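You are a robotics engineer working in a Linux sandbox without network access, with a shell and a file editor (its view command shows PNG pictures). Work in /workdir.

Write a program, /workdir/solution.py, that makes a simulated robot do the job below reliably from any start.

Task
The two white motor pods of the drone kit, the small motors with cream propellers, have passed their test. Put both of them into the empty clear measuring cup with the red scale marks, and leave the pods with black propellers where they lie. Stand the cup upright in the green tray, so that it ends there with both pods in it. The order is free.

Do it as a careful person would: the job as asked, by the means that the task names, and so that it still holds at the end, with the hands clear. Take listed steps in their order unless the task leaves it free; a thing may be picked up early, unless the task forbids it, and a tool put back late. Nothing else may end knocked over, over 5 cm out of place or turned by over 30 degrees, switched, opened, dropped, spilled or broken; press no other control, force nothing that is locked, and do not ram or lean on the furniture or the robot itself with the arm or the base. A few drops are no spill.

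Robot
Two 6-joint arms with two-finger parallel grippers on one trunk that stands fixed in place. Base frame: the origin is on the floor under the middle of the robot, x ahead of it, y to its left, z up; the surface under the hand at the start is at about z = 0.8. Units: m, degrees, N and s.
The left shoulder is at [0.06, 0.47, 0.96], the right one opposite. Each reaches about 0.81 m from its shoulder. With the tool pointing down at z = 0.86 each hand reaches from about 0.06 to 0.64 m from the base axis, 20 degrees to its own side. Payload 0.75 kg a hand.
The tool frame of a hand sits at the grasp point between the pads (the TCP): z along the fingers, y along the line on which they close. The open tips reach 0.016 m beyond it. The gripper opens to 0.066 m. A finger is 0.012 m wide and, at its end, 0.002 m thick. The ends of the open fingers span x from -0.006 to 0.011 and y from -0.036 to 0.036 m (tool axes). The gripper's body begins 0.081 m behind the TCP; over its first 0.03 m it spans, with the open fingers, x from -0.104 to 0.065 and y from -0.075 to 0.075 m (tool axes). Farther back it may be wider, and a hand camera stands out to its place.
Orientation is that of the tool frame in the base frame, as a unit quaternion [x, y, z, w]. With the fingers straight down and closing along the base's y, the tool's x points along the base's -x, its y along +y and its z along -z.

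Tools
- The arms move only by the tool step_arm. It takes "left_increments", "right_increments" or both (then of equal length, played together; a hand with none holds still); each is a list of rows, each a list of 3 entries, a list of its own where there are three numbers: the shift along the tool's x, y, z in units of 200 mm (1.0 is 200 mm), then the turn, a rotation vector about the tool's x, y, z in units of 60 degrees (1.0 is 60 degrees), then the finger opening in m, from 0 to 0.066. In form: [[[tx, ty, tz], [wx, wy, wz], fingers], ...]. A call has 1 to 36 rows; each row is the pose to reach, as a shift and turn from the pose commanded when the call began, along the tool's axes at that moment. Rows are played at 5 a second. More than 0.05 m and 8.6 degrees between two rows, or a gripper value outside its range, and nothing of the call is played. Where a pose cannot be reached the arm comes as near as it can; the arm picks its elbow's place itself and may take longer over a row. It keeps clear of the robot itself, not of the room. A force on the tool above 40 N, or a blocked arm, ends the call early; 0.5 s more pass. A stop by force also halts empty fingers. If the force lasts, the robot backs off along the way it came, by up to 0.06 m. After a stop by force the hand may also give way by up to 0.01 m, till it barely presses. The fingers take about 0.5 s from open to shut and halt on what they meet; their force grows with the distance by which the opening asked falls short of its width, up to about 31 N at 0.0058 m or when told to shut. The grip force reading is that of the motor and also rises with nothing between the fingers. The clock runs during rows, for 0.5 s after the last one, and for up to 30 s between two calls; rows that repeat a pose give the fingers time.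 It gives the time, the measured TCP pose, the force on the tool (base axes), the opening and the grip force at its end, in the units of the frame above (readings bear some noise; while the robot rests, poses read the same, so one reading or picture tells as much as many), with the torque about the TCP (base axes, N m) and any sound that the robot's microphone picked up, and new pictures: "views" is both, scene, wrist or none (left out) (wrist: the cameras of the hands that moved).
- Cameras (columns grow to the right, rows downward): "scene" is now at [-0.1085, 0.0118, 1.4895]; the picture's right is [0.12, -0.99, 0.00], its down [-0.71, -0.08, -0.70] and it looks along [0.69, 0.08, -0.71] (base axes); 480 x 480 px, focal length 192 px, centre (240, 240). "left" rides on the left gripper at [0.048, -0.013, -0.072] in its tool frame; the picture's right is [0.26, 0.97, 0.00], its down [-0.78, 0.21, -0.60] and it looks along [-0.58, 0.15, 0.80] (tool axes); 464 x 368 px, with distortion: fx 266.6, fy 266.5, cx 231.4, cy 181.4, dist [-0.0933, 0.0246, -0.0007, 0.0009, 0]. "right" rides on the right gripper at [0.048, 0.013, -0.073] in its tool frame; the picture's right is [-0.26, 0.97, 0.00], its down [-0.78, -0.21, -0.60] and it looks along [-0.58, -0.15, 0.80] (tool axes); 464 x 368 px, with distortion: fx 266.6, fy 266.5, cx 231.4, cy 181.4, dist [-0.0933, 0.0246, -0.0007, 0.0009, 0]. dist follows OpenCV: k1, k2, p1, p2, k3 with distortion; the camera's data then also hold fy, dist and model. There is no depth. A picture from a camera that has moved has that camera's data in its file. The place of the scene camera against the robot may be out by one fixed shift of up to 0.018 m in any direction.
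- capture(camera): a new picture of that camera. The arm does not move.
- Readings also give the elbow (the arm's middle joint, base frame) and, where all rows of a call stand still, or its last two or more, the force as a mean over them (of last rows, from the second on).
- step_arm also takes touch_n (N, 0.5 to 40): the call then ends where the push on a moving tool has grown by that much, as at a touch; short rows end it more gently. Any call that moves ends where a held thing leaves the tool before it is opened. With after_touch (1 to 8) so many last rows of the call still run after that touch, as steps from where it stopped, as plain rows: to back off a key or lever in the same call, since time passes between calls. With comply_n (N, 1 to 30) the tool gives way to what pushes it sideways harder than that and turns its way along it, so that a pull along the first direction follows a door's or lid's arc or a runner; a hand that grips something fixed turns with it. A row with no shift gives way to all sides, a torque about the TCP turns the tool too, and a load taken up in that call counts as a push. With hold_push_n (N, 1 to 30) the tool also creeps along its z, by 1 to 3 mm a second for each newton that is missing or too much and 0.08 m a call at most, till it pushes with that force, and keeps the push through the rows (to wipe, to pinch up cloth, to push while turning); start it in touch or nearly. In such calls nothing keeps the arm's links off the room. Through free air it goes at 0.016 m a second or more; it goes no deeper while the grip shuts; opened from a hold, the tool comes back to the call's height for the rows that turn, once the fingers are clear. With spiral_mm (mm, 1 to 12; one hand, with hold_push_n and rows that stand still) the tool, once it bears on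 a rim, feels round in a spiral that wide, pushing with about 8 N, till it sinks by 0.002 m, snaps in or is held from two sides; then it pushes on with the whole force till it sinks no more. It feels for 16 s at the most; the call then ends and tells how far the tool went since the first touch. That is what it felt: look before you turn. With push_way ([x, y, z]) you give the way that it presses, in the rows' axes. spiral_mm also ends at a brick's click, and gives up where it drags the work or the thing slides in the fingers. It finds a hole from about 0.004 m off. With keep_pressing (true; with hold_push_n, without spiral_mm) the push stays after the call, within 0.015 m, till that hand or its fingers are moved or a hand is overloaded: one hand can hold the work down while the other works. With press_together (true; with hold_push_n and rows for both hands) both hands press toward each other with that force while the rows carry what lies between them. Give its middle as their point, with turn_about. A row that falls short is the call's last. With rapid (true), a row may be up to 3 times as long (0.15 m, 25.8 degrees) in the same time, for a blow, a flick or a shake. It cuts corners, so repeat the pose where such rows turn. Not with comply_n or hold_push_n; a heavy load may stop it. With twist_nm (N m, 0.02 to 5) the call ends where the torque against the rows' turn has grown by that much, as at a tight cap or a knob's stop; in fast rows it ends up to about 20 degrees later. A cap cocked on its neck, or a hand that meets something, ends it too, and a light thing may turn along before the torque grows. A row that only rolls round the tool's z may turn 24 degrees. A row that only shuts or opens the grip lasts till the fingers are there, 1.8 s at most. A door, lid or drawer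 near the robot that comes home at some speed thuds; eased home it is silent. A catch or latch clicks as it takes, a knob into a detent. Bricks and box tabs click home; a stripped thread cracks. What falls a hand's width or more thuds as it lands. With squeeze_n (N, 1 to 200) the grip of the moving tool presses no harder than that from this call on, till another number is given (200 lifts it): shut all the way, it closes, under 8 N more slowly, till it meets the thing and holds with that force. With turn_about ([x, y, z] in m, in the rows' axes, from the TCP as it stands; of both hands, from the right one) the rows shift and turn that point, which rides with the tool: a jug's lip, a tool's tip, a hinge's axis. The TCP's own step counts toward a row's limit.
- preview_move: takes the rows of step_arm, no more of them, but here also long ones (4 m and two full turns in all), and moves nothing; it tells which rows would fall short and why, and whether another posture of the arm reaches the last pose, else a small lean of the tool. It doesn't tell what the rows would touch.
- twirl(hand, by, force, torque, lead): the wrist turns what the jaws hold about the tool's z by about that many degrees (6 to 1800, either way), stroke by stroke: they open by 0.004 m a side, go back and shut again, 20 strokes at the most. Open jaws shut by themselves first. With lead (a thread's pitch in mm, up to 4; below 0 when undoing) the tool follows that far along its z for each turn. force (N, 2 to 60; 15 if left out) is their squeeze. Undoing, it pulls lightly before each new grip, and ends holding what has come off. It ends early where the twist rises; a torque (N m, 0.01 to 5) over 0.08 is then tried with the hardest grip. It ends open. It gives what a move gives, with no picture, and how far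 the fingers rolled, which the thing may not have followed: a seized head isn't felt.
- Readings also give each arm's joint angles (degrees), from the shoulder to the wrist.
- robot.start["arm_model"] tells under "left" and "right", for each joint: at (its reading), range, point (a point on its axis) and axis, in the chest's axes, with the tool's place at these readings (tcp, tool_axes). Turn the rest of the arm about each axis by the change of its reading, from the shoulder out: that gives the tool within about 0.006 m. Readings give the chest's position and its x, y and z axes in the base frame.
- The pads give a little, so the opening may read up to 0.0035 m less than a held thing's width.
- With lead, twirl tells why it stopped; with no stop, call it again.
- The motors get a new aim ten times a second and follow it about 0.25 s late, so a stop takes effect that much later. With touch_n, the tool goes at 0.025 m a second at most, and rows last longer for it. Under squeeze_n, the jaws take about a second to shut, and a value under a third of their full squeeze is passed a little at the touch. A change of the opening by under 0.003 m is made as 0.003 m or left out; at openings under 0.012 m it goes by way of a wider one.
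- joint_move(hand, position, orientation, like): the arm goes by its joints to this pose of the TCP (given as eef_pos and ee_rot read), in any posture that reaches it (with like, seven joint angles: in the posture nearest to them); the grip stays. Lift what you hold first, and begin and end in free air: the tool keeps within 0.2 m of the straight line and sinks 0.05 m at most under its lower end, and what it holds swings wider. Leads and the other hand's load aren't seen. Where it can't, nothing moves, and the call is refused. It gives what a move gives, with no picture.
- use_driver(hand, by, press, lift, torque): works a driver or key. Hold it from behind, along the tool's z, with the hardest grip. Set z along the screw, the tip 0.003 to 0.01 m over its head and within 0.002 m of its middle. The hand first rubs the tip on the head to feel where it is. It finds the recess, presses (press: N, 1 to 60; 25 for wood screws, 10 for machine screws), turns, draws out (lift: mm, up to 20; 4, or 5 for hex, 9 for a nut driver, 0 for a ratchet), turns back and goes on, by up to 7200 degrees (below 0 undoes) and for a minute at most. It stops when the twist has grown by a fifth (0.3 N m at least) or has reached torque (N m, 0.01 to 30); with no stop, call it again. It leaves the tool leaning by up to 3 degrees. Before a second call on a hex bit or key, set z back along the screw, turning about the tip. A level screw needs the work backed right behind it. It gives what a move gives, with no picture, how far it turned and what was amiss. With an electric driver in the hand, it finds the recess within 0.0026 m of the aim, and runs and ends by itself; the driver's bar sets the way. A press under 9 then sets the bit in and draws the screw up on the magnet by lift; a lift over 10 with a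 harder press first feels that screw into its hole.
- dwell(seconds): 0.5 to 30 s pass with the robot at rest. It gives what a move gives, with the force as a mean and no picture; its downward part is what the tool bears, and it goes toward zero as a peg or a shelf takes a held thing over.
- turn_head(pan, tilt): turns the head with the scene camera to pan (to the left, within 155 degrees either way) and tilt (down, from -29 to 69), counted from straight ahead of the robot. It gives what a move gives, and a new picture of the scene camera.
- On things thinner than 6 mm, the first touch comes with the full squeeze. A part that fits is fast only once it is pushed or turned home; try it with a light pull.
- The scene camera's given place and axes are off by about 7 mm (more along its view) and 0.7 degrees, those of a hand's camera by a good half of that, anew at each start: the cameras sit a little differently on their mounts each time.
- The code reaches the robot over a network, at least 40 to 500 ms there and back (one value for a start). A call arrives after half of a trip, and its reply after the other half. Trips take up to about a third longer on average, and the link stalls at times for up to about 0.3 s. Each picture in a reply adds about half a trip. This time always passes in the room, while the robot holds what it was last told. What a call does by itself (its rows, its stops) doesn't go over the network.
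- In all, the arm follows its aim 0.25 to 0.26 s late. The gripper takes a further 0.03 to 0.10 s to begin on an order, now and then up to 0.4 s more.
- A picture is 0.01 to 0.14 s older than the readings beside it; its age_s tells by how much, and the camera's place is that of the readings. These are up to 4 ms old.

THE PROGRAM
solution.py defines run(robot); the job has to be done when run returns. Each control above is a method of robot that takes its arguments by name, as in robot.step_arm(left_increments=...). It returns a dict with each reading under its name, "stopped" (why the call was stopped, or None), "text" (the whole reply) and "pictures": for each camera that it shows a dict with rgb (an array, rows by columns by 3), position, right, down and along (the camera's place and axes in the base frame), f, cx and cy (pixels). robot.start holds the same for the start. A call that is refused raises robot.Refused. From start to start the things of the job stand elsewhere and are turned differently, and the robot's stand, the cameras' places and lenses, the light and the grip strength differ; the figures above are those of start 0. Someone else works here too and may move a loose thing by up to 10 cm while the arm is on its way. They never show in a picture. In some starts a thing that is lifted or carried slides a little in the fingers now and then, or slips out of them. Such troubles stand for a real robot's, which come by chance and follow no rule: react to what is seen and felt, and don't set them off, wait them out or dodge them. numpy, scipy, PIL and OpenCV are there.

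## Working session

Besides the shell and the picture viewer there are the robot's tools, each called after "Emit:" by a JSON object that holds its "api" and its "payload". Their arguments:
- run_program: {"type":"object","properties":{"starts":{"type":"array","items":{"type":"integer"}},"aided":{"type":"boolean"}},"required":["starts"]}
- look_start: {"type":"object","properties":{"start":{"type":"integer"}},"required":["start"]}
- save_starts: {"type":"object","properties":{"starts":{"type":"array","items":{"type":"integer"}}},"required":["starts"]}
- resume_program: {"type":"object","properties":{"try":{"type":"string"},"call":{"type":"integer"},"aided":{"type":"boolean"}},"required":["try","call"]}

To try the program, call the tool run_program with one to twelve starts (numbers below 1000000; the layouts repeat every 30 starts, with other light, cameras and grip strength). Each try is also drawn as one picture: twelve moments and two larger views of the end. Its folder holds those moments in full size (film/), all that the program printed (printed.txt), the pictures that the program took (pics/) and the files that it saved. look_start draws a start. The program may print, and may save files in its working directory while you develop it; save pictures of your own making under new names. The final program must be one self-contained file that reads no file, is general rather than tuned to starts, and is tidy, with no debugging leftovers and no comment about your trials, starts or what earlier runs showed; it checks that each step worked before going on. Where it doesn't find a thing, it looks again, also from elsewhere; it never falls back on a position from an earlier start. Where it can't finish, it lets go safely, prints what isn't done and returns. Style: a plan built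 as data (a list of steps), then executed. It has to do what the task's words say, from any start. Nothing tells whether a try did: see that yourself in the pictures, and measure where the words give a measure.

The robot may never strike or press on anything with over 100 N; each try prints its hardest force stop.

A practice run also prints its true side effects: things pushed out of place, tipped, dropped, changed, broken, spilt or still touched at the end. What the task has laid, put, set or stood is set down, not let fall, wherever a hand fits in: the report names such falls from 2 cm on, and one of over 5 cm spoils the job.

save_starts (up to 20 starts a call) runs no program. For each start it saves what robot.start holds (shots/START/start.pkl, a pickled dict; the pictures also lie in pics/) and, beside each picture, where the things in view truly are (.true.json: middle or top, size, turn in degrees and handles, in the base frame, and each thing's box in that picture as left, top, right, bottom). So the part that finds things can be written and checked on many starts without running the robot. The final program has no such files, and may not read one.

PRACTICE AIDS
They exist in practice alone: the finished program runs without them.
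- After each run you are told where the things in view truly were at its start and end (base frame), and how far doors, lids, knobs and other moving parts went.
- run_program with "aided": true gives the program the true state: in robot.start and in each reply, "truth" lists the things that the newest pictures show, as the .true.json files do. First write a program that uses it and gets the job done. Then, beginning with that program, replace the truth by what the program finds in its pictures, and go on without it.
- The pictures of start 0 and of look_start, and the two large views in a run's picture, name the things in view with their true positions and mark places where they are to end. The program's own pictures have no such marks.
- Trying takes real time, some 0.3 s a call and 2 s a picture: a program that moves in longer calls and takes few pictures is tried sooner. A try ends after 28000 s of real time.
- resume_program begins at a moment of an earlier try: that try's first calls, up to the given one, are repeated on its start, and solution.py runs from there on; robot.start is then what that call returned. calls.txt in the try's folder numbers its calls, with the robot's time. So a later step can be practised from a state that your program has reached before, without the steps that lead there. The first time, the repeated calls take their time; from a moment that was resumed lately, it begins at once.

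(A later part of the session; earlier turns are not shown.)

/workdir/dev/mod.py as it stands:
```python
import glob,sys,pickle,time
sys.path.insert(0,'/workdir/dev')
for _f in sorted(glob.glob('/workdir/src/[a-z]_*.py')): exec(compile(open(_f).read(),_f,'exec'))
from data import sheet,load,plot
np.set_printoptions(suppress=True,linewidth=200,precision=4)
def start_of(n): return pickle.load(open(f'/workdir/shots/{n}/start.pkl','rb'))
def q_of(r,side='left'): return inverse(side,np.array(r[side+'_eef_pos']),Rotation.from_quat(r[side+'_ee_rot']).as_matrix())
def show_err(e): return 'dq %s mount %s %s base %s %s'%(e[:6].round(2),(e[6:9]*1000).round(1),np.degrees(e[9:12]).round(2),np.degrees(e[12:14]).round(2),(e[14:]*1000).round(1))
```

Emit:
{"api": "run_program", "payload": {"starts": [438,439,440,441,442,443,444]}}

```text
start 438: the program ran to its end; ended at 707 s after 314 calls; force stops 0; side effects: nut cup tipped; picture: runs/051_start438/film.png
truly, at the start (base frame, m): white clockwise motor pod middle [0.654, 0.119, 0.82], turned 2.0 degrees; measuring cup middle [0.396, 0.15, 0.84], turned 39.0 degrees; white clockwise motor pod middle [0.578, 0.052, 0.816], turned -63.0 degrees; green pass tray top [0.298, -0.018, 0.803], turned -5.0 degrees; pass tray middle [0.298, -0.018, 0.811], turned -5.0 degrees; arm card middle [0.532, -0.075, 0.801], turned -88.0 degrees; zip bag middle [0.508, 0.068, 0.803], its own corners [[0.462, 0.1, 0.804], [0.458, 0.042, 0.805], [0.552, 0.036, 0.802], [0.556, 0.094, 0.805]], 100% lying open; charging lead middle [0.507, 0.07, 0.801]; arm card middle [0.497, 0.184, 0.804], turned 177.0 degrees; USB plug middle [0.518, 0.074, 0.803], turned -124.0 degrees; hub power key middle [0.523, 0.373, 0.806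], slid to -0.0 (shut 0.0, open 0.002); guide cover middle [0.56, 0.19, 0.803], turned to -0.0 degrees (shut 0.0, open 178.0); build guide middle [0.56, 0.19, 0.802], turned -86.0 degrees; parts list middle [0.565, 0.189, 0.8], its own corners [[0.487, 0.237, 0.8], [0.494, 0.13, 0.8], [0.644, 0.14, 0.8], [0.636, 0.248, 0.8]], 100% lying open; propeller middle [0.586, 0.073, 0.821], turned to 0.0 degrees (shut 0.0, open 360.0); flight hub middle [0.55, 0.4, 0.809], turned -90.0 degrees
truly, at the end (base frame, m): measuring cup middle [0.34, 0.112, 0.827], turned 67.0 degrees; white clockwise motor pod middle [0.578, 0.052, 0.816], turned -63.0 degrees; green pass tray top [0.298, -0.018, 0.803], turned -5.0 degrees; flight hub middle [0.55, 0.4, 0.809], turned -90.0 degrees; guide cover middle [0.56, 0.19, 0.803], turned to -0.0 degrees (shut 0.0, open 178.0); charger mode slider middle [0.602, -0.416, 0.838], slid to 0.0 (shut 0.0, open 0.032); arm card middle [0.597, 0.192, 0.804], turned -180.0 degrees; arm card middle [0.591, 0.181, 0.806], turned 180.0 degrees; arm card middle [0.497, 0.184, 0.804], turned 177.0 degrees; charger start key middle [0.603, -0.486, 0.833], slid to -0.0 (shut 0.0, open 0.002); mixing pot middle [0.7, 0.25, 0.82], turned -90.0 degrees; flight cell middle [0.51, -0.452, 0.804], turned 6.0 degrees; flight cell middle [0.518, -0.396, 0.804], turned -7.0 degrees; black anticlockwise motor pod middle [0.589, 0.116, 0.821], turned 87.0 degrees; flight cell middle [0.518, -0.508, 0.804], turned 19.0 degrees; throttle dial middle [0.6, -0.27, 0.852], turned to 0.0 degrees (shut 0.0, open 120.0)
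truly, parts that move: hub power key slides from 0 (shut) to 2 (open) mm: -0 at the start, -0 to -0 on the way, -0 at the end; guide cover turns from 0 (shut) to 178 (open) degrees: -0 at the start, -0 to -0 on the way, -0 at the end; propeller turns from 0 (shut) to 360 (open) degrees: 0 at the start, 0 to 1.3 on the way, 0 at the end; charger start key slides from 0 (shut) to 2 (open) mm: -0 at the start, -0 to -0 on the way, -0 at the end; throttle dial turns from 0 (shut) to 120 (open) degrees: 0 at the start, 0 to 0 on the way, 0 at the end; thrust stand switch turns from 0 (shut) to 24 (open) degrees: 0 at the start, 0 to 0 on the way, 0 at the end; charger mode slider slides from 0 (shut) to 32 (open) mm: 0 at the start, 0 to 0 on the way, 0 at the end; propeller turns from 0 (shut) to 360 (open) degrees: 0 at the start, 0 to 0 on the way, 0 at the end
Trying to take hold of the cup: the cup may have been moved.
Trying to take hold of the cup: the cup may have been moved.
Trying to find the cup and see what is in it: the cup is not to be seen.
Trying to find the cup and see what is in it: the cup is not to be seen.
Trying to find the cup and see what is in it: the cup is not to be seen.
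Trying to find the cup and see what is in it: the cup is not to be seen.
Trying to find the cup and see what is in it: the cup is not to be seen.
Trying to find the cup and see what is in it: the cup is not to be seen.
Trying to find the cup and see what is in it: the cup is not to be seen.
Trying to find the cup and see what is in it: the cup is not to be seen.
Trying to find the cup and see what is in it: the cup is not to be seen.
Trying to find the cup and see what is in it: the cup is not to be seen.
Not done: could not look over the bench, nor do the steps after that.

start 439: the program ran to its end; ended at 490 s after 197 calls; force stops 0; side effects: none; picture: runs/051_start439/film.png
truly, at the start (base frame, m): white clockwise motor pod middle [0.654, 0.069, 0.82], turned 2.0 degrees; measuring cup middle [0.28, 0.162, 0.84], turned 9.0 degrees; white clockwise motor pod middle [0.578, 0.002, 0.816], turned -63.0 degrees; green pass tray top [0.273, -0.132, 0.803], turned -103.0 degrees; pass tray middle [0.273, -0.132, 0.811], turned -103.0 degrees; arm card middle [0.497, 0.134, 0.804], turned 177.0 degrees; hub power key middle [0.523, 0.323, 0.806], slid to -0.0 (shut 0.0, open 0.002); guide cover middle [0.56, 0.14, 0.803], turned to -0.0 degrees (shut 0.0, open 178.0); build guide middle [0.56, 0.14, 0.802], turned -86.0 degrees; micro plug middle [0.478, 0.006, 0.802], turned -93.0 degrees; flight hub middle [0.55, 0.35, 0.809], turned -90.0 degrees; parts list middle [0.565, 0.139, 0.8], its own corners [[0.487, 0.187, 0.8], [0.494, 0.08, 0.8], [0.644, 0.09, 0.8], [0.636, 0.198, 0.8]], 100% lying open; arm card middle [0.591, 0.131, 0.806], turned 180.0 degrees; zip bag middle [0.508, 0.018, 0.803], its own corners [[0.462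, 0.05, 0.804], [0.458, -0.008, 0.805], [0.552, -0.014, 0.802], [0.556, 0.044, 0.805]], 100% lying open; arm card middle [0.597, 0.142, 0.804], turned -180.0 degrees; charging lead middle [0.507, 0.02, 0.801]
truly, at the end (base frame, m): white clockwise motor pod middle [0.272, -0.127, 0.876], turned -158.0 degrees; measuring cup middle [0.272, -0.126, 0.844], turned 12.0 degrees; white clockwise motor pod middle [0.269, -0.126, 0.866], turned -120.0 degrees; green pass tray top [0.273, -0.132, 0.803], turned -103.0 degrees; flight hub middle [0.55, 0.35, 0.809], turned -90.0 degrees; charger mode slider middle [0.602, -0.466, 0.838], slid to 0.0 (shut 0.0, open 0.032); throttle dial middle [0.6, -0.32, 0.852], turned to 0.0 degrees (shut 0.0, open 120.0); flight cell middle [0.518, -0.446, 0.804], turned -7.0 degrees; guide cover middle [0.56, 0.14, 0.803], turned to -0.0 degrees (shut 0.0, open 178.0); flight cell middle [0.51, -0.502, 0.804], turned 6.0 degrees; charger start key middle [0.603, -0.536, 0.833], slid to -0.0 (shut 0.0, open 0.002); mixing pot middle [0.7, 0.2, 0.82], turned -90.0 degrees; arm card middle [0.591, 0.131, 0.806], turned 180.0 degrees; arm card middle [0.497, 0.134, 0.804], turned 177.0 degrees; cell charger middle [0.64, -0.5, 0.817], turned -90.0 degrees; flight cell middle [0.518, -0.558, 0.804], turned 19.0 degrees
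truly, parts that move: hub power key slides from 0 (shut) to 2 (open) mm: -0 at the start, -0 to -0 on the way, -0 at the end; guide cover turns from 0 (shut) to 178 (open) degrees: -0 at the start, -0 to -0 on the way, -0 at the end; throttle dial turns from 0 (shut) to 120 (open) degrees: 0 at the start, 0 to 0 on the way, 0 at the end; charger start key slides from 0 (shut) to 2 (open) mm: -0 at the start, -0 to -0 on the way, -0 at the end; thrust stand switch turns from 0 (shut) to 24 (open) degrees: 0 at the start, 0 to 0 on the way, 0 at the end; test key slides from 0 (shut) to 2 (open) mm: -0 at the start, -0 to -0 on the way, -0 at the end; charger mode slider slides from 0 (shut) to 32 (open) mm: 0 at the start, 0 to 0 on the way, 0 at the end; propeller turns from 0 (shut) to 360 (open) degrees: 0 at the start, 0 to 21.9 on the way, 1.3 at the end
Both white pods are in the cup, and the cup stands in the tray.

start 440: the program ran to its end; ended at 578 s after 239 calls; force stops 0; side effects: none; picture: runs/051_start440/film.png
truly, at the start (base frame, m): white clockwise motor pod middle [0.654, 0.119, 0.82], turned 2.0 degrees; measuring cup middle [0.277, 0.161, 0.84], turned 166.0 degrees; white clockwise motor pod middle [0.578, 0.052, 0.816], turned -63.0 degrees; green pass tray top [0.335, -0.083, 0.803], turned -16.0 degrees; pass tray middle [0.335, -0.083, 0.811], turned -16.0 degrees; arm card middle [0.497, 0.184, 0.804], turned 177.0 degrees; hub power key middle [0.523, 0.373, 0.806], slid to -0.0 (shut 0.0, open 0.002); micro plug middle [0.478, 0.056, 0.802], turned -93.0 degrees; flight hub middle [0.55, 0.4, 0.809], turned -90.0 degrees; guide cover middle [0.56, 0.191, 0.803], turned to -0.0 degrees (shut 0.0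, open 178.0); build guide middle [0.56, 0.191, 0.802], turned -86.0 degrees; parts list middle [0.565, 0.189, 0.8], its own corners [[0.487, 0.238, 0.8], [0.494, 0.13, 0.8], [0.644, 0.141, 0.8], [0.636, 0.248, 0.8]], 100% lying open; zip bag middle [0.508, 0.068, 0.803], its own corners [[0.462, 0.1, 0.804], [0.458, 0.042, 0.805], [0.552, 0.036, 0.802], [0.556, 0.094, 0.805]], 100% lying open; charging lead middle [0.507, 0.07, 0.801]; arm card middle [0.532, -0.074, 0.801], turned -88.0 degrees; arm card middle [0.591, 0.181, 0.806], turned 180.0 degrees
truly, at the end (base frame, m): white clockwise motor pod middle [0.331, -0.074, 0.876], turned 164.0 degrees; measuring cup middle [0.334, -0.074, 0.844], turned 164.0 degrees; white clockwise motor pod middle [0.34, -0.074, 0.865], turned -104.0 degrees; green pass tray top [0.335, -0.083, 0.803], turned -16.0 degrees; charger mode slider middle [0.602, -0.416, 0.838], slid to 0.0 (shut 0.0, open 0.032); charger start key middle [0.603, -0.486, 0.833], slid to -0.0 (shut 0.0, open 0.002); flight hub middle [0.55, 0.4, 0.809], turned -90.0 degrees; guide cover middle [0.56, 0.191, 0.803], turned to -0.0 degrees (shut 0.0, open 178.0); arm card middle [0.597, 0.192, 0.804], turned -180.0 degrees; arm card middle [0.591, 0.181, 0.806], turned 180.0 degrees; arm card middle [0.497, 0.184, 0.804], turned 177.0 degrees; mixing pot middle [0.7, 0.25, 0.82], turned -90.0 degrees; flight cell middle [0.518, -0.396, 0.804], turned -7.0 degrees; flight cell middle [0.51, -0.452, 0.804], turned 6.0 degrees; cell charger middle [0.64, -0.45, 0.817], turned -90.0 degrees; flight cell middle [0.518, -0.508, 0.804], turned 19.0 degrees
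truly, parts that move: hub power key slides from 0 (shut) to 2 (open) mm: -0 at the start, -0 to -0 on the way, -0 at the end; guide cover turns from 0 (shut) to 178 (open) degrees: -0 at the start, -0 to -0 on the way, -0 at the end; throttle dial turns from 0 (shut) to 120 (open) degrees: 0 at the start, 0 to 0 on the way, 0 at the end; charger mode slider slides from 0 (shut) to 32 (open) mm: 0 at the start, 0 to 0 on the way, 0 at the end; thrust stand switch turns from 0 (shut) to 24 (open) degrees: 0 at the start, 0 to 0 on the way, 0 at the end; propeller turns from 0 (shut) to 360 (open) degrees: 0 at the start, -4.5 to 2 on the way, 1.3 at the end; propeller turns from 0 (shut) to 360 (open) degrees: 0 at the start, 0 to 0 on the way, 0 at the end; propeller turns from 0 (shut) to 360 (open) degrees: 1.3 at the start, 1.3 to 1.3 on the way, 1.3 at the end
Trying to take hold of the cup: the cup may have been moved.
Trying to take hold of the cup: the cup may have been moved.
Trying to find the cup and see what is in it: the cup has been moved.
Both white pods are in the cup, and the cup stands in the tray.

start 441: the program ran to its end; ended at 425 s after 172 calls; force stops 0; side effects: none; picture: runs/051_start441/film.png
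truly, at the start (base frame, m): white clockwise motor pod middle [0.654, 0.119, 0.82], turned 2.0 degrees; measuring cup middle [0.317, 0.23, 0.84], turned 162.0 degrees; white clockwise motor pod middle [0.578, 0.052, 0.816], turned -63.0 degrees; green pass tray top [0.373, -0.04, 0.803], turned 9.0 degrees; pass tray middle [0.373, -0.04, 0.811], turned 9.0 degrees; micro plug middle [0.478, 0.056, 0.802], turned -93.0 degrees; zip bag middle [0.508, 0.068, 0.803], its own corners [[0.462, 0.1, 0.804], [0.458, 0.042, 0.805], [0.552, 0.036, 0.802], [0.556, 0.094, 0.805]], 100% lying open; charging lead middle [0.507, 0.07, 0.801]; USB plug middle [0.518, 0.074, 0.803], turned -124.0 degrees; arm card middle [0.532, -0.075, 0.801], turned -88.0 degrees; arm card middle [0.497, 0.184, 0.804], turned 177.0 degrees; propeller middle [0.586, 0.073, 0.821], turned to 0.0 degrees (shut 0.0, open 360.0); drone canopy middle [0.618, 0.011, 0.809], turned -90.0 degrees; black anticlockwise motor pod middle [0.589, 0.116, 0.821], turned 87.0 degrees; guide cover middle [0.56, 0.19, 0.803], turned to -0.0 degrees (shut 0.0, open 178.0); build guide middle [0.56, 0.19, 0.802], turned -86.0 degrees
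truly, at the end (base frame, m): white clockwise motor pod middle [0.365, -0.044, 0.88], turned -156.0 degrees; measuring cup middle [0.372, -0.04, 0.844], turned 162.0 degrees; white clockwise motor pod middle [0.378, -0.042, 0.864], turned -113.0 degrees; green pass tray top [0.373, -0.04, 0.803], turned 9.0 degrees; charger mode slider middle [0.602, -0.416, 0.838], slid to 0.0 (shut 0.0, open 0.032); charger start key middle [0.603, -0.486, 0.833], slid to -0.0 (shut 0.0, open 0.002); flight hub middle [0.55, 0.4, 0.809], turned -90.0 degrees; guide cover middle [0.56, 0.19, 0.803], turned to -0.0 degrees (shut 0.0, open 178.0); arm card middle [0.597, 0.192, 0.804], turned -180.0 degrees; arm card middle [0.591, 0.181, 0.806], turned 180.0 degrees; arm card middle [0.497, 0.184, 0.804], turned 177.0 degrees; flight cell middle [0.518, -0.396, 0.804], turned -7.0 degrees; flight cell middle [0.51, -0.452, 0.804], turned 6.0 degrees; cell charger middle [0.64, -0.45, 0.817], turned -90.0 degrees; mixing pot middle [0.7, 0.25, 0.82], turned -90.0 degrees; throttle dial middle [0.6, -0.27, 0.852], turned to 0.0 degrees (shut 0.0, open 120.0)
truly, parts that move: propeller turns from 0 (shut) to 360 (open) degrees: 0 at the start, 0 to 3.3 on the way, 0.1 at the end; guide cover turns from 0 (shut) to 178 (open) degrees: -0 at the start, -0 to -0 on the way, -0 at the end; charger start key slides from 0 (shut) to 2 (open) mm: -0 at the start, -0 to -0 on the way, -0 at the end; throttle dial turns from 0 (shut) to 120 (open) degrees: 0 at the start, 0 to 0 on the way, 0 at the end; thrust stand switch turns from 0 (shut) to 24 (open) degrees: 0 at the start, 0 to 0 on the way, 0 at the end; bottom third parts cabinet drawer slides from 0 (shut) to 125 (open) mm: 0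 at the start, 0 to 0 on the way, 0 at the end; hub power key slides from 0 (shut) to 2 (open) mm: -0 at the start, -0 to -0 on the way, -0 at the end; charger mode slider slides from 0 (shut) to 32 (open) mm: 0 at the start, 0 to 0 on the way, 0 at the end
Both white pods are in the cup, and the cup stands in the tray.

start 442: the program ran to its end; ended at 452 s after 179 calls; force stops 0; side effects: none; picture: runs/051_start442/film.png
truly, at the start (base frame, m): white clockwise motor pod middle [0.654, 0.169, 0.82], turned 2.0 degrees; measuring cup middle [0.363, 0.116, 0.84], turned 62.0 degrees; white clockwise motor pod middle [0.578, 0.102, 0.816], turned -63.0 degrees; green pass tray top [0.267, -0.033, 0.803], turned 88.0 degrees; pass tray middle [0.267, -0.033, 0.811], turned 88.0 degrees; arm card middle [0.497, 0.234, 0.804], turned 177.0 degrees; zip bag middle [0.508, 0.118, 0.803], its own corners [[0.462, 0.15, 0.804], [0.458, 0.092, 0.805], [0.552, 0.086, 0.802], [0.556, 0.144, 0.805]], 100% lying open; charging lead middle [0.507, 0.12, 0.801]; USB plug middle [0.518, 0.124, 0.803], turned -124.0 degrees; guide cover middle [0.56, 0.241, 0.803], turned to -0.0 degrees (shut 0.0, open 178.0); build guide middle [0.56, 0.241, 0.802], turned -86.0 degrees; parts list middle [0.565, 0.239, 0.8], its own corners [[0.487, 0.288, 0.8], [0.494, 0.18, 0.8], [0.644, 0.191, 0.8], [0.636, 0.298, 0.8]], 100% lying open; black anticlockwise motor pod middle [0.589, 0.166, 0.821], turned 87.0 degrees; propeller middle [0.586, 0.123, 0.821], turned to 0.0 degrees (shut 0.0, open 360.0); arm card middle [0.591, 0.231, 0.806], turned 180.0 degrees; arm card middle [0.597, 0.242, 0.804], turned -180.0 degrees
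truly, at the end (base frame, m): white clockwise motor pod middle [0.264, -0.034, 0.877], turned 143.0 degrees; measuring cup middle [0.266, -0.035, 0.844], turned 62.0 degrees; white clockwise motor pod middle [0.271, -0.038, 0.865], turned -122.0 degrees; green pass tray top [0.267, -0.033, 0.803], turned 87.0 degrees; guide cover middle [0.56, 0.241, 0.803], turned to -0.0 degrees (shut 0.0, open 178.0); arm card middle [0.591, 0.231, 0.806], turned 180.0 degrees; arm card middle [0.597, 0.242, 0.804], turned -180.0 degrees; arm card middle [0.497, 0.234, 0.804], turned 177.0 degrees; charger start key middle [0.603, -0.436, 0.833], slid to -0.0 (shut 0.0, open 0.002); charger mode slider middle [0.602, -0.366, 0.838], slid to 0.0 (shut 0.0, open 0.032); mixing pot middle [0.7, 0.3, 0.82], turned -90.0 degrees; flight cell middle [0.518, -0.458, 0.804], turned 19.0 degrees; flight cell middle [0.51, -0.402, 0.804], turned 6.0 degrees; flight hub middle [0.55, 0.45, 0.809], turned -90.0 degrees; cell charger middle [0.64, -0.4, 0.817], turned -90.0 degrees; flight cell middle [0.518, -0.346, 0.804], turned -7.0 degrees
truly, parts that move: guide cover turns from 0 (shut) to 178 (open) degrees: -0 at the start, -0 to -0 on the way, -0 at the end; propeller turns from 0 (shut) to 360 (open) degrees: 0 at the start, -3.4 to 7.4 on the way, 0 at the end; throttle dial turns from 0 (shut) to 120 (open) degrees: 0 at the start, 0 to 0 on the way, 0 at the end; propeller turns from 0 (shut) to 360 (open) degrees: 1.3 at the start, 1.3 to 1.3 on the way, 1.3 at the end; propeller turns from 0 (shut) to 360 (open) degrees: 0 at the start, 0 to 0 on the way, 0 at the end; propeller turns from 0 (shut) to 360 (open) degrees: 0 at the start, 0 to 0 on the way, 0 at the end; hub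 power key slides from 0 (shut) to 2 (open) mm: -0 at the start, -0 to -0 on the way, -0 at the end; charger mode slider slides from 0 (shut) to 32 (open) mm: 0 at the start, 0 to 0 on the way, 0 at the end
Both white pods are in the cup, and the cup stands in the tray.

start 443: the program ran to its end; ended at 495 s after 203 calls; force stops 0; side effects: none; picture: runs/051_start443/film.png
truly, at the start (base frame, m): white clockwise motor pod middle [0.654, 0.169, 0.82], turned 2.0 degrees; measuring cup middle [0.272, 0.065, 0.84], turned -21.0 degrees; white clockwise motor pod middle [0.578, 0.102, 0.816], turned -63.0 degrees; green pass tray top [0.279, -0.135, 0.803], turned -146.0 degrees; pass tray middle [0.279, -0.135, 0.811], turned -146.0 degrees; arm card middle [0.497, 0.234, 0.804], turned 177.0 degrees; zip bag middle [0.508, 0.118, 0.803], its own corners [[0.462, 0.15, 0.804], [0.458, 0.092, 0.805], [0.552, 0.086, 0.802], [0.556, 0.144, 0.805]], 100% lying open; charging lead middle [0.507, 0.12, 0.801]; guide cover middle [0.56, 0.24, 0.803], turned to -0.0 degrees (shut 0.0, open 178.0); build guide middle [0.56, 0.24, 0.802], turned -86.0 degrees; parts list middle [0.565, 0.239, 0.8], its own corners [[0.487, 0.287, 0.8], [0.494, 0.18, 0.8], [0.644, 0.19, 0.8], [0.636, 0.298, 0.8]], 100% lying open; black anticlockwise motor pod middle [0.589, 0.166, 0.821], turned 87.0 degrees; arm card middle [0.591, 0.231, 0.806], turned 180.0 degrees; propeller middle [0.586, 0.123, 0.821], turned to 0.0 degrees (shut 0.0, open 360.0); arm card middle [0.597, 0.242, 0.804], turned -180.0 degrees; propeller middle [0.601, 0.184, 0.806], turned to 1.3 degrees (shut 0.0, open 360.0)
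truly, at the end (base frame, m): white clockwise motor pod middle [0.273, -0.131, 0.876], turned 158.0 degrees; measuring cup middle [0.277, -0.134, 0.844], turned -22.0 degrees; white clockwise motor pod middle [0.283, -0.138, 0.864], turned -122.0 degrees; green pass tray top [0.279, -0.135, 0.803], turned -146.0 degrees; guide cover middle [0.56, 0.24, 0.803], turned to -0.0 degrees (shut 0.0, open 178.0); arm card middle [0.591, 0.231, 0.806], turned 180.0 degrees; arm card middle [0.597, 0.242, 0.804], turned -180.0 degrees; arm card middle [0.497, 0.234, 0.804], turned 177.0 degrees; black anticlockwise motor pod middle [0.589, 0.166, 0.821], turned 87.0 degrees; mixing pot middle [0.7, 0.3, 0.82], turned -90.0 degrees; flight hub middle [0.55, 0.45, 0.809], turned -90.0 degrees; charger start key middle [0.603, -0.436, 0.833], slid to -0.0 (shut 0.0, open 0.002); charger mode slider middle [0.602, -0.366, 0.838], slid to 0.0 (shut 0.0, open 0.032); flight cell middle [0.518, -0.458, 0.804], turned 19.0 degrees; flight cell middle [0.51, -0.402, 0.804], turned 6.0 degrees; flight cell middle [0.51, -0.514, 0.804], turned 32.0 degrees
truly, parts that move: guide cover turns from 0 (shut) to 178 (open) degrees: -0 at the start, -0 to -0 on the way, -0 at the end; propeller turns from 0 (shut) to 360 (open) degrees: 0 at the start, 0 to 0 on the way, 0 at the end; propeller turns from 0 (shut) to 360 (open) degrees: 1.3 at the start, 1.3 to 1.3 on the way, 1.3 at the end; charger start key slides from 0 (shut) to 2 (open) mm: -0 at the start, -0 to -0 on the way, -0 at the end; charger mode slider slides from 0 (shut) to 32 (open) mm: 0 at the start, 0 to 0 on the way, 0 at the end; hub power key slides from 0 (shut) to 2 (open) mm: -0 at the start, -0 to -0 on the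 way, -0 at the end; propeller turns from 0 (shut) to 360 (open) degrees: 0 at the start, 0 to 0 on the way, 0 at the end; throttle dial turns from 0 (shut) to 120 (open) degrees: 0 at the start, 0 to 0 on the way, 0 at the end
Both white pods are in the cup, and the cup stands in the tray.

start 444: the program ran to its end; ended at 478 s after 185 calls; force stops 0; side effects: none; picture: runs/051_start444/film.png
truly, at the start (base frame, m): white clockwise motor pod middle [0.654, 0.119, 0.82], turned 2.0 degrees; measuring cup middle [0.26, 0.048, 0.84], turned 147.0 degrees; white clockwise motor pod middle [0.578, 0.052, 0.816], turned -63.0 degrees; green pass tray top [0.267, -0.111, 0.803], turned 45.0 degrees; pass tray middle [0.267, -0.111, 0.811], turned 45.0 degrees; arm card middle [0.497, 0.184, 0.804], turned 177.0 degrees; micro plug middle [0.478, 0.056, 0.802], turned -93.0 degrees; zip bag middle [0.508, 0.068, 0.803], its own corners [[0.462, 0.1, 0.804], [0.458, 0.042, 0.805], [0.552, 0.036, 0.802], [0.556, 0.094, 0.805]], 100% lying open; charging lead middle [0.507, 0.07, 0.801]; USB plug middle [0.518, 0.074, 0.803], turned -124.0 degrees; guide cover middle [0.56, 0.19, 0.803], turned to -0.0 degrees (shut 0.0, open 178.0); build guide middle [0.56, 0.19, 0.802], turned -86.0 degrees; arm card middle [0.532, -0.075, 0.801], turned -88.0 degrees; parts list middle [0.565, 0.189, 0.8], its own corners [[0.487, 0.237, 0.8], [0.494, 0.13, 0.8], [0.644, 0.14, 0.8], [0.636, 0.248, 0.8]], 100% lying open; propeller middle [0.586, 0.073, 0.821], turned to 0.0 degrees (shut 0.0, open 360.0); black anticlockwise motor pod middle [0.589, 0.116, 0.821], turned 87.0 degrees
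truly, at the end (base frame, m): white clockwise motor pod middle [0.254, -0.105, 0.875], turned -104.0 degrees; measuring cup middle [0.266, -0.113, 0.844], turned 146.0 degrees; white clockwise motor pod middle [0.272, -0.115, 0.866], turned -126.0 degrees; green pass tray top [0.267, -0.111, 0.803], turned 45.0 degrees; charger mode slider middle [0.602, -0.416, 0.838], slid to 0.0 (shut 0.0, open 0.032); flight hub middle [0.55, 0.4, 0.809], turned -90.0 degrees; guide cover middle [0.56, 0.19, 0.803], turned to -0.0 degrees (shut 0.0, open 178.0); arm card middle [0.597, 0.192, 0.804], turned -180.0 degrees; arm card middle [0.591, 0.181, 0.806], turned 180.0 degrees; arm card middle [0.497, 0.184, 0.804], turned 177.0 degrees; charger start key middle [0.603, -0.486, 0.833], slid to -0.0 (shut 0.0, open 0.002); flight cell middle [0.51, -0.452, 0.804], turned 6.0 degrees; flight cell middle [0.518, -0.396, 0.804], turned -7.0 degrees; mixing pot middle [0.7, 0.25, 0.82], turned -90.0 degrees; flight cell middle [0.518, -0.508, 0.804], turned 19.0 degrees; cell charger middle [0.64, -0.45, 0.817], turned -90.0 degrees
truly, parts that move: guide cover turns from 0 (shut) to 178 (open) degrees: -0 at the start, -0 to -0 on the way, -0 at the end; propeller turns from 0 (shut) to 360 (open) degrees: 0 at the start, 0 to 20 on the way, 1.3 at the end; charger start key slides from 0 (shut) to 2 (open) mm: -0 at the start, -0 to -0 on the way, -0 at the end; throttle dial turns from 0 (shut) to 120 (open) degrees: 0 at the start, 0 to 0 on the way, 0 at the end; thrust stand switch turns from 0 (shut) to 24 (open) degrees: 0 at the start, 0 to 0 on the way, 0 at the end; hub power key slides from 0 (shut) to 2 (open) mm: -0 at the start, -0 to -0 on the way, -0 at the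 end; charger mode slider slides from 0 (shut) to 32 (open) mm: 0 at the start, 0 to 0 on the way, 0 at the end; propeller turns from 0 (shut) to 360 (open) degrees: 0 at the start, 0 to 0 on the way, 0 at the end
Both white pods are in the cup, and the cup stands in the tray.
```

View /workdir/runs/051_start438/film.png

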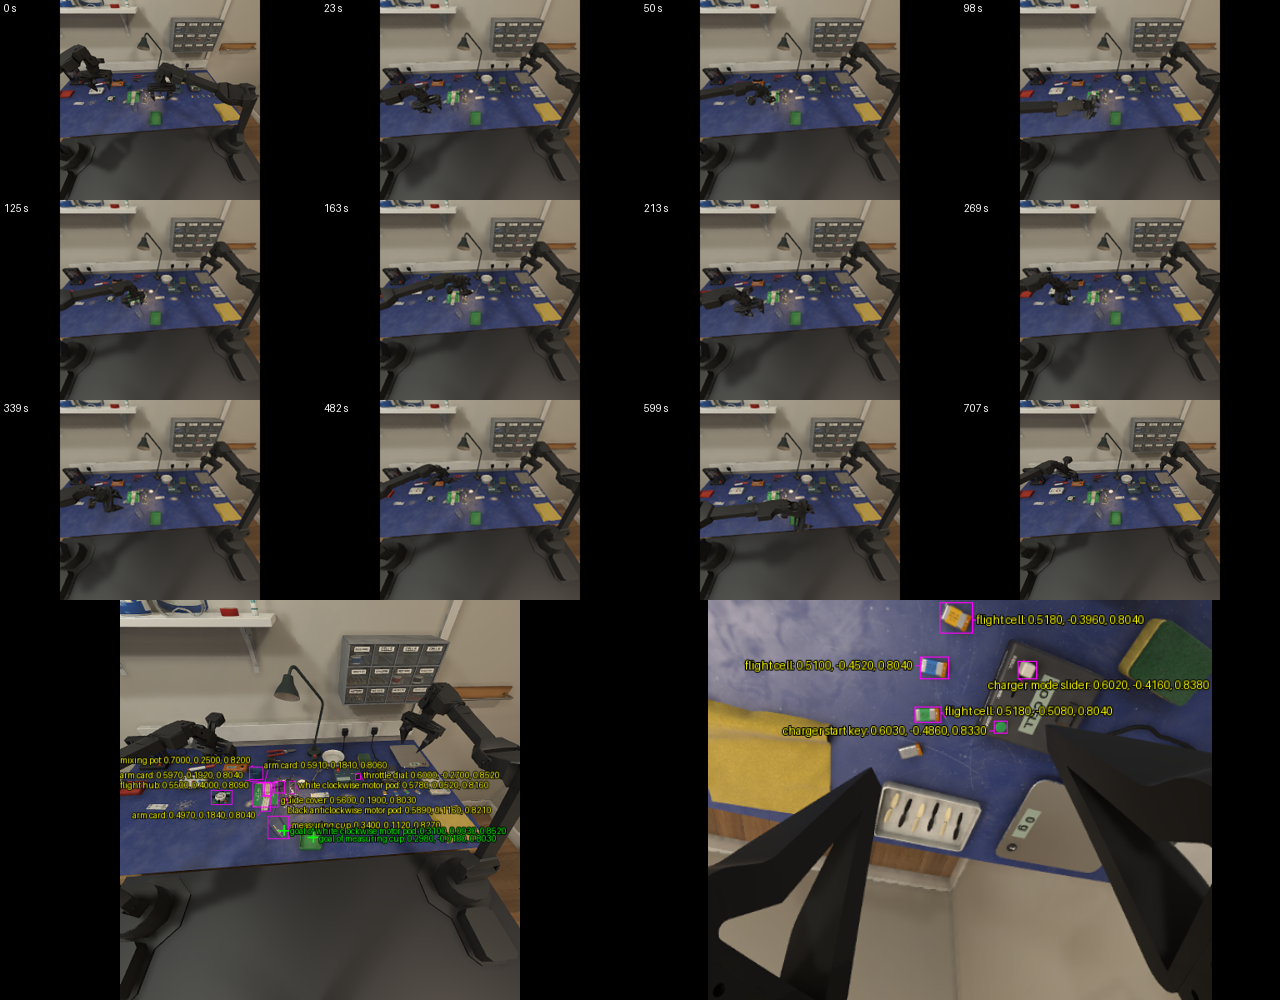

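```bash
cd /workdir; sed -n 38,100p runs/051_start438/calls.txt | tr '\n' ';'; echo; ls runs/051_start438/pics | grep png | tr '\n' ' ' | head -c 1500; echo; wc -l src/*; cat dev/mk.sh; cat dev/lg2.sh; cat dev/sh.py
```

```text
38 91.8 s step_arm;39 92.0 s capture;40 97.5 s step_arm;41 97.7 s capture;42 102.7 s step_arm;43 105.4 s step_arm;44 105.6 s capture;45 109.0 s step_arm;46 113.2 s step_arm;47 113.4 s capture;48 117.3 s step_arm;49 117.5 s capture;50 121.1 s step_arm;51 121.3 s capture;52 125.3 s step_arm;53 125.5 s capture;54 129.9 s step_arm;55 130.1 s capture;56 134.5 s step_arm;57 134.7 s capture;58 138.7 s step_arm;59 138.9 s capture;60 143.7 s step_arm;61 143.9 s capture;62 149.1 s step_arm;63 149.3 s capture;64 153.9 s step_arm;65 154.1 s capture;66 156.6 s step_arm;67 156.7 s capture;68 159.9 s step_arm;69 160.1 s capture;70 162.6 s step_arm;71 162.8 s capture;72 165.4 s step_arm;73 165.6 s capture;74 168.4 s step_arm;75 168.6 s capture;76 176.3 s step_arm;77 176.5 s capture;78 181.9 s step_arm;79 182.1 s capture;80 187.1 s step_arm;81 187.3 s capture;82 193.0 s step_arm;83 194.1 s step_arm;84 194.3 s capture;85 198.2 s step_arm;86 198.3 s capture;87 202.6 s step_arm;88 202.8 s capture;89 207.6 s step_arm;90 207.8 s capture;91 213.1 s step_arm;92 213.3 s capture;93 218.0 s step_arm;94 218.2 s capture;95 220.7 s step_arm;96 220.8 s capture;97 223.8 s step_arm;98 223.9 s capture;99 226.4 s step_arm;100 226.6 s capture;
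000_left.png 000_right.png 000_scene.png 008_left.png 011_left.png 014_left.png 016_left.png 019_left.png 021_left.png 024_left.png 026_left.png 029_left.png 032_left.png 034_left.png 037_left.png 039_left.png 042_left.png 045_left.png 048_left.png 052_left.png 055_left.png 059_left.png 063_left.png 066_left.png 068_left.png 071_left.png 073_left.png 076_left.png 078_left.png 081_left.png 083_left.png 086_left.png 088_left.png 090_left.png 093_left.png 095_left.png 097_left.png 100_left.png 102_left.png 105_left.png 108_left.png 111_left.png 113_left.png 115_left.png 118_left.png 120_left.png 122_left.png 124_left.png 127_left.png 129_left.png 131_left.png 134_left.png 136_left.png 138_left.png 141_left.png 143_left.png 145_left.png 148_left.png 150_left.png 152_left.png 154_left.png 157_left.png 159_left.png 161_left.png 163_left.png 166_left.png 168_left.png 170_left.png 172_left.png 175_left.png 177_left.png 179_left.png 181_left.png 184_left.png 186_left.png 188_left.png 190_left.png 192_left.png 194_left.png 197_left.png 199_left.png 201_left.png 204_left.png 207_left.png 209_left.png 211_left.png 213_left.png 215_left.png 218_left.png 220_left.png 222_left.png 224_left.png 226_left.png 228_left.png 231_left.png 233_left.png 235_left.png 237_left.png 239_left.png 242_left.png 244_left.png 246_left.png 248_left.png 250_left.png 252_left.png 254_left.png 257_left.png 259_left.png 261_left.png 263_left.png 265_left.png 267_left.png 270_left.png 272_left.png 274_left.png 276
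  120 src/a_geometry.py
  273 src/b_cameras.py
  209 src/c_arms.py
   40 src/c_hand.py
  110 src/d_cup.py
  329 src/e_pods.py
   93 src/f_bench.py
  220 src/g_plans.py
  539 src/h_job.py
 1933 total
#!/bin/sh
cd /workdir/dev; cat ../src/[a-y]_*.py xlib.py "$@" > ../solution.py
#!/bin/sh
# key lines only
for r in "$@"; do echo "== $r"; grep -E "^[0-9]+ t[0-9]+ (cup|confirm|tray|lowered|shut on cup|release)|## moved|STOPPED|SHORT|PRINT|TRUE|FAULT|Error|mid \[" ../runs/$r/out.txt | grep -v " held " | sed -E -e 's/<W hub.* s ([0-9.]+) mid (\[[^]]*\]).*up (\[[^]]*\])>/pod \1 \2/' -e 's/ t[0-9]+//' -e 's/lately \[[^]]*\]/l/' -e 's/([0-9]\.[0-9]{3})[0-9]+/\1/g' -e 's/## moved ([0-9]+) measuring cup \[[^]]*\]/MV\1/' -e 's/TRUE cup \[[^]]*\]/T/' -e 's/\.0([],])/\1/g' -e 's/\. / /g' -e 's/PRINT Trying to/!!/' -e 's/STOPPED ([0-9]+) (.{25}).*/STOP\1/' -e 's/\[-?[0-9]{3}, -?[0-9]+, -?[0-9]+\],? ?//g' -e 's/confirm/cf/' | tr '\n' '|' | sed 's/  */ /g'; echo; done
from mod import *
L=pickle.load(open(f'../runs/{sys.argv[1]}/log.pkl','rb'))
P=[(i+1,c,p['rgb']) for i,e in enumerate(L) for c,p in (e[1].get('pictures') or {}).items() if c!='scene']
want=set()
for part in sys.argv[2].split(','):
    a=[int(x) for x in part.split('-')]; want|=set(range(a[0],a[-1]+1))
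P=[p for p in P if p[0] in want]
cols=int(sys.argv[3]) if len(sys.argv)>3 else 4
sheet([p[2] for p in P],cols,label=[f'{p[0]}' for p in P],gamma=0.75,scale=float(sys.argv[4]) if len(sys.argv)>4 else 0.85)
```

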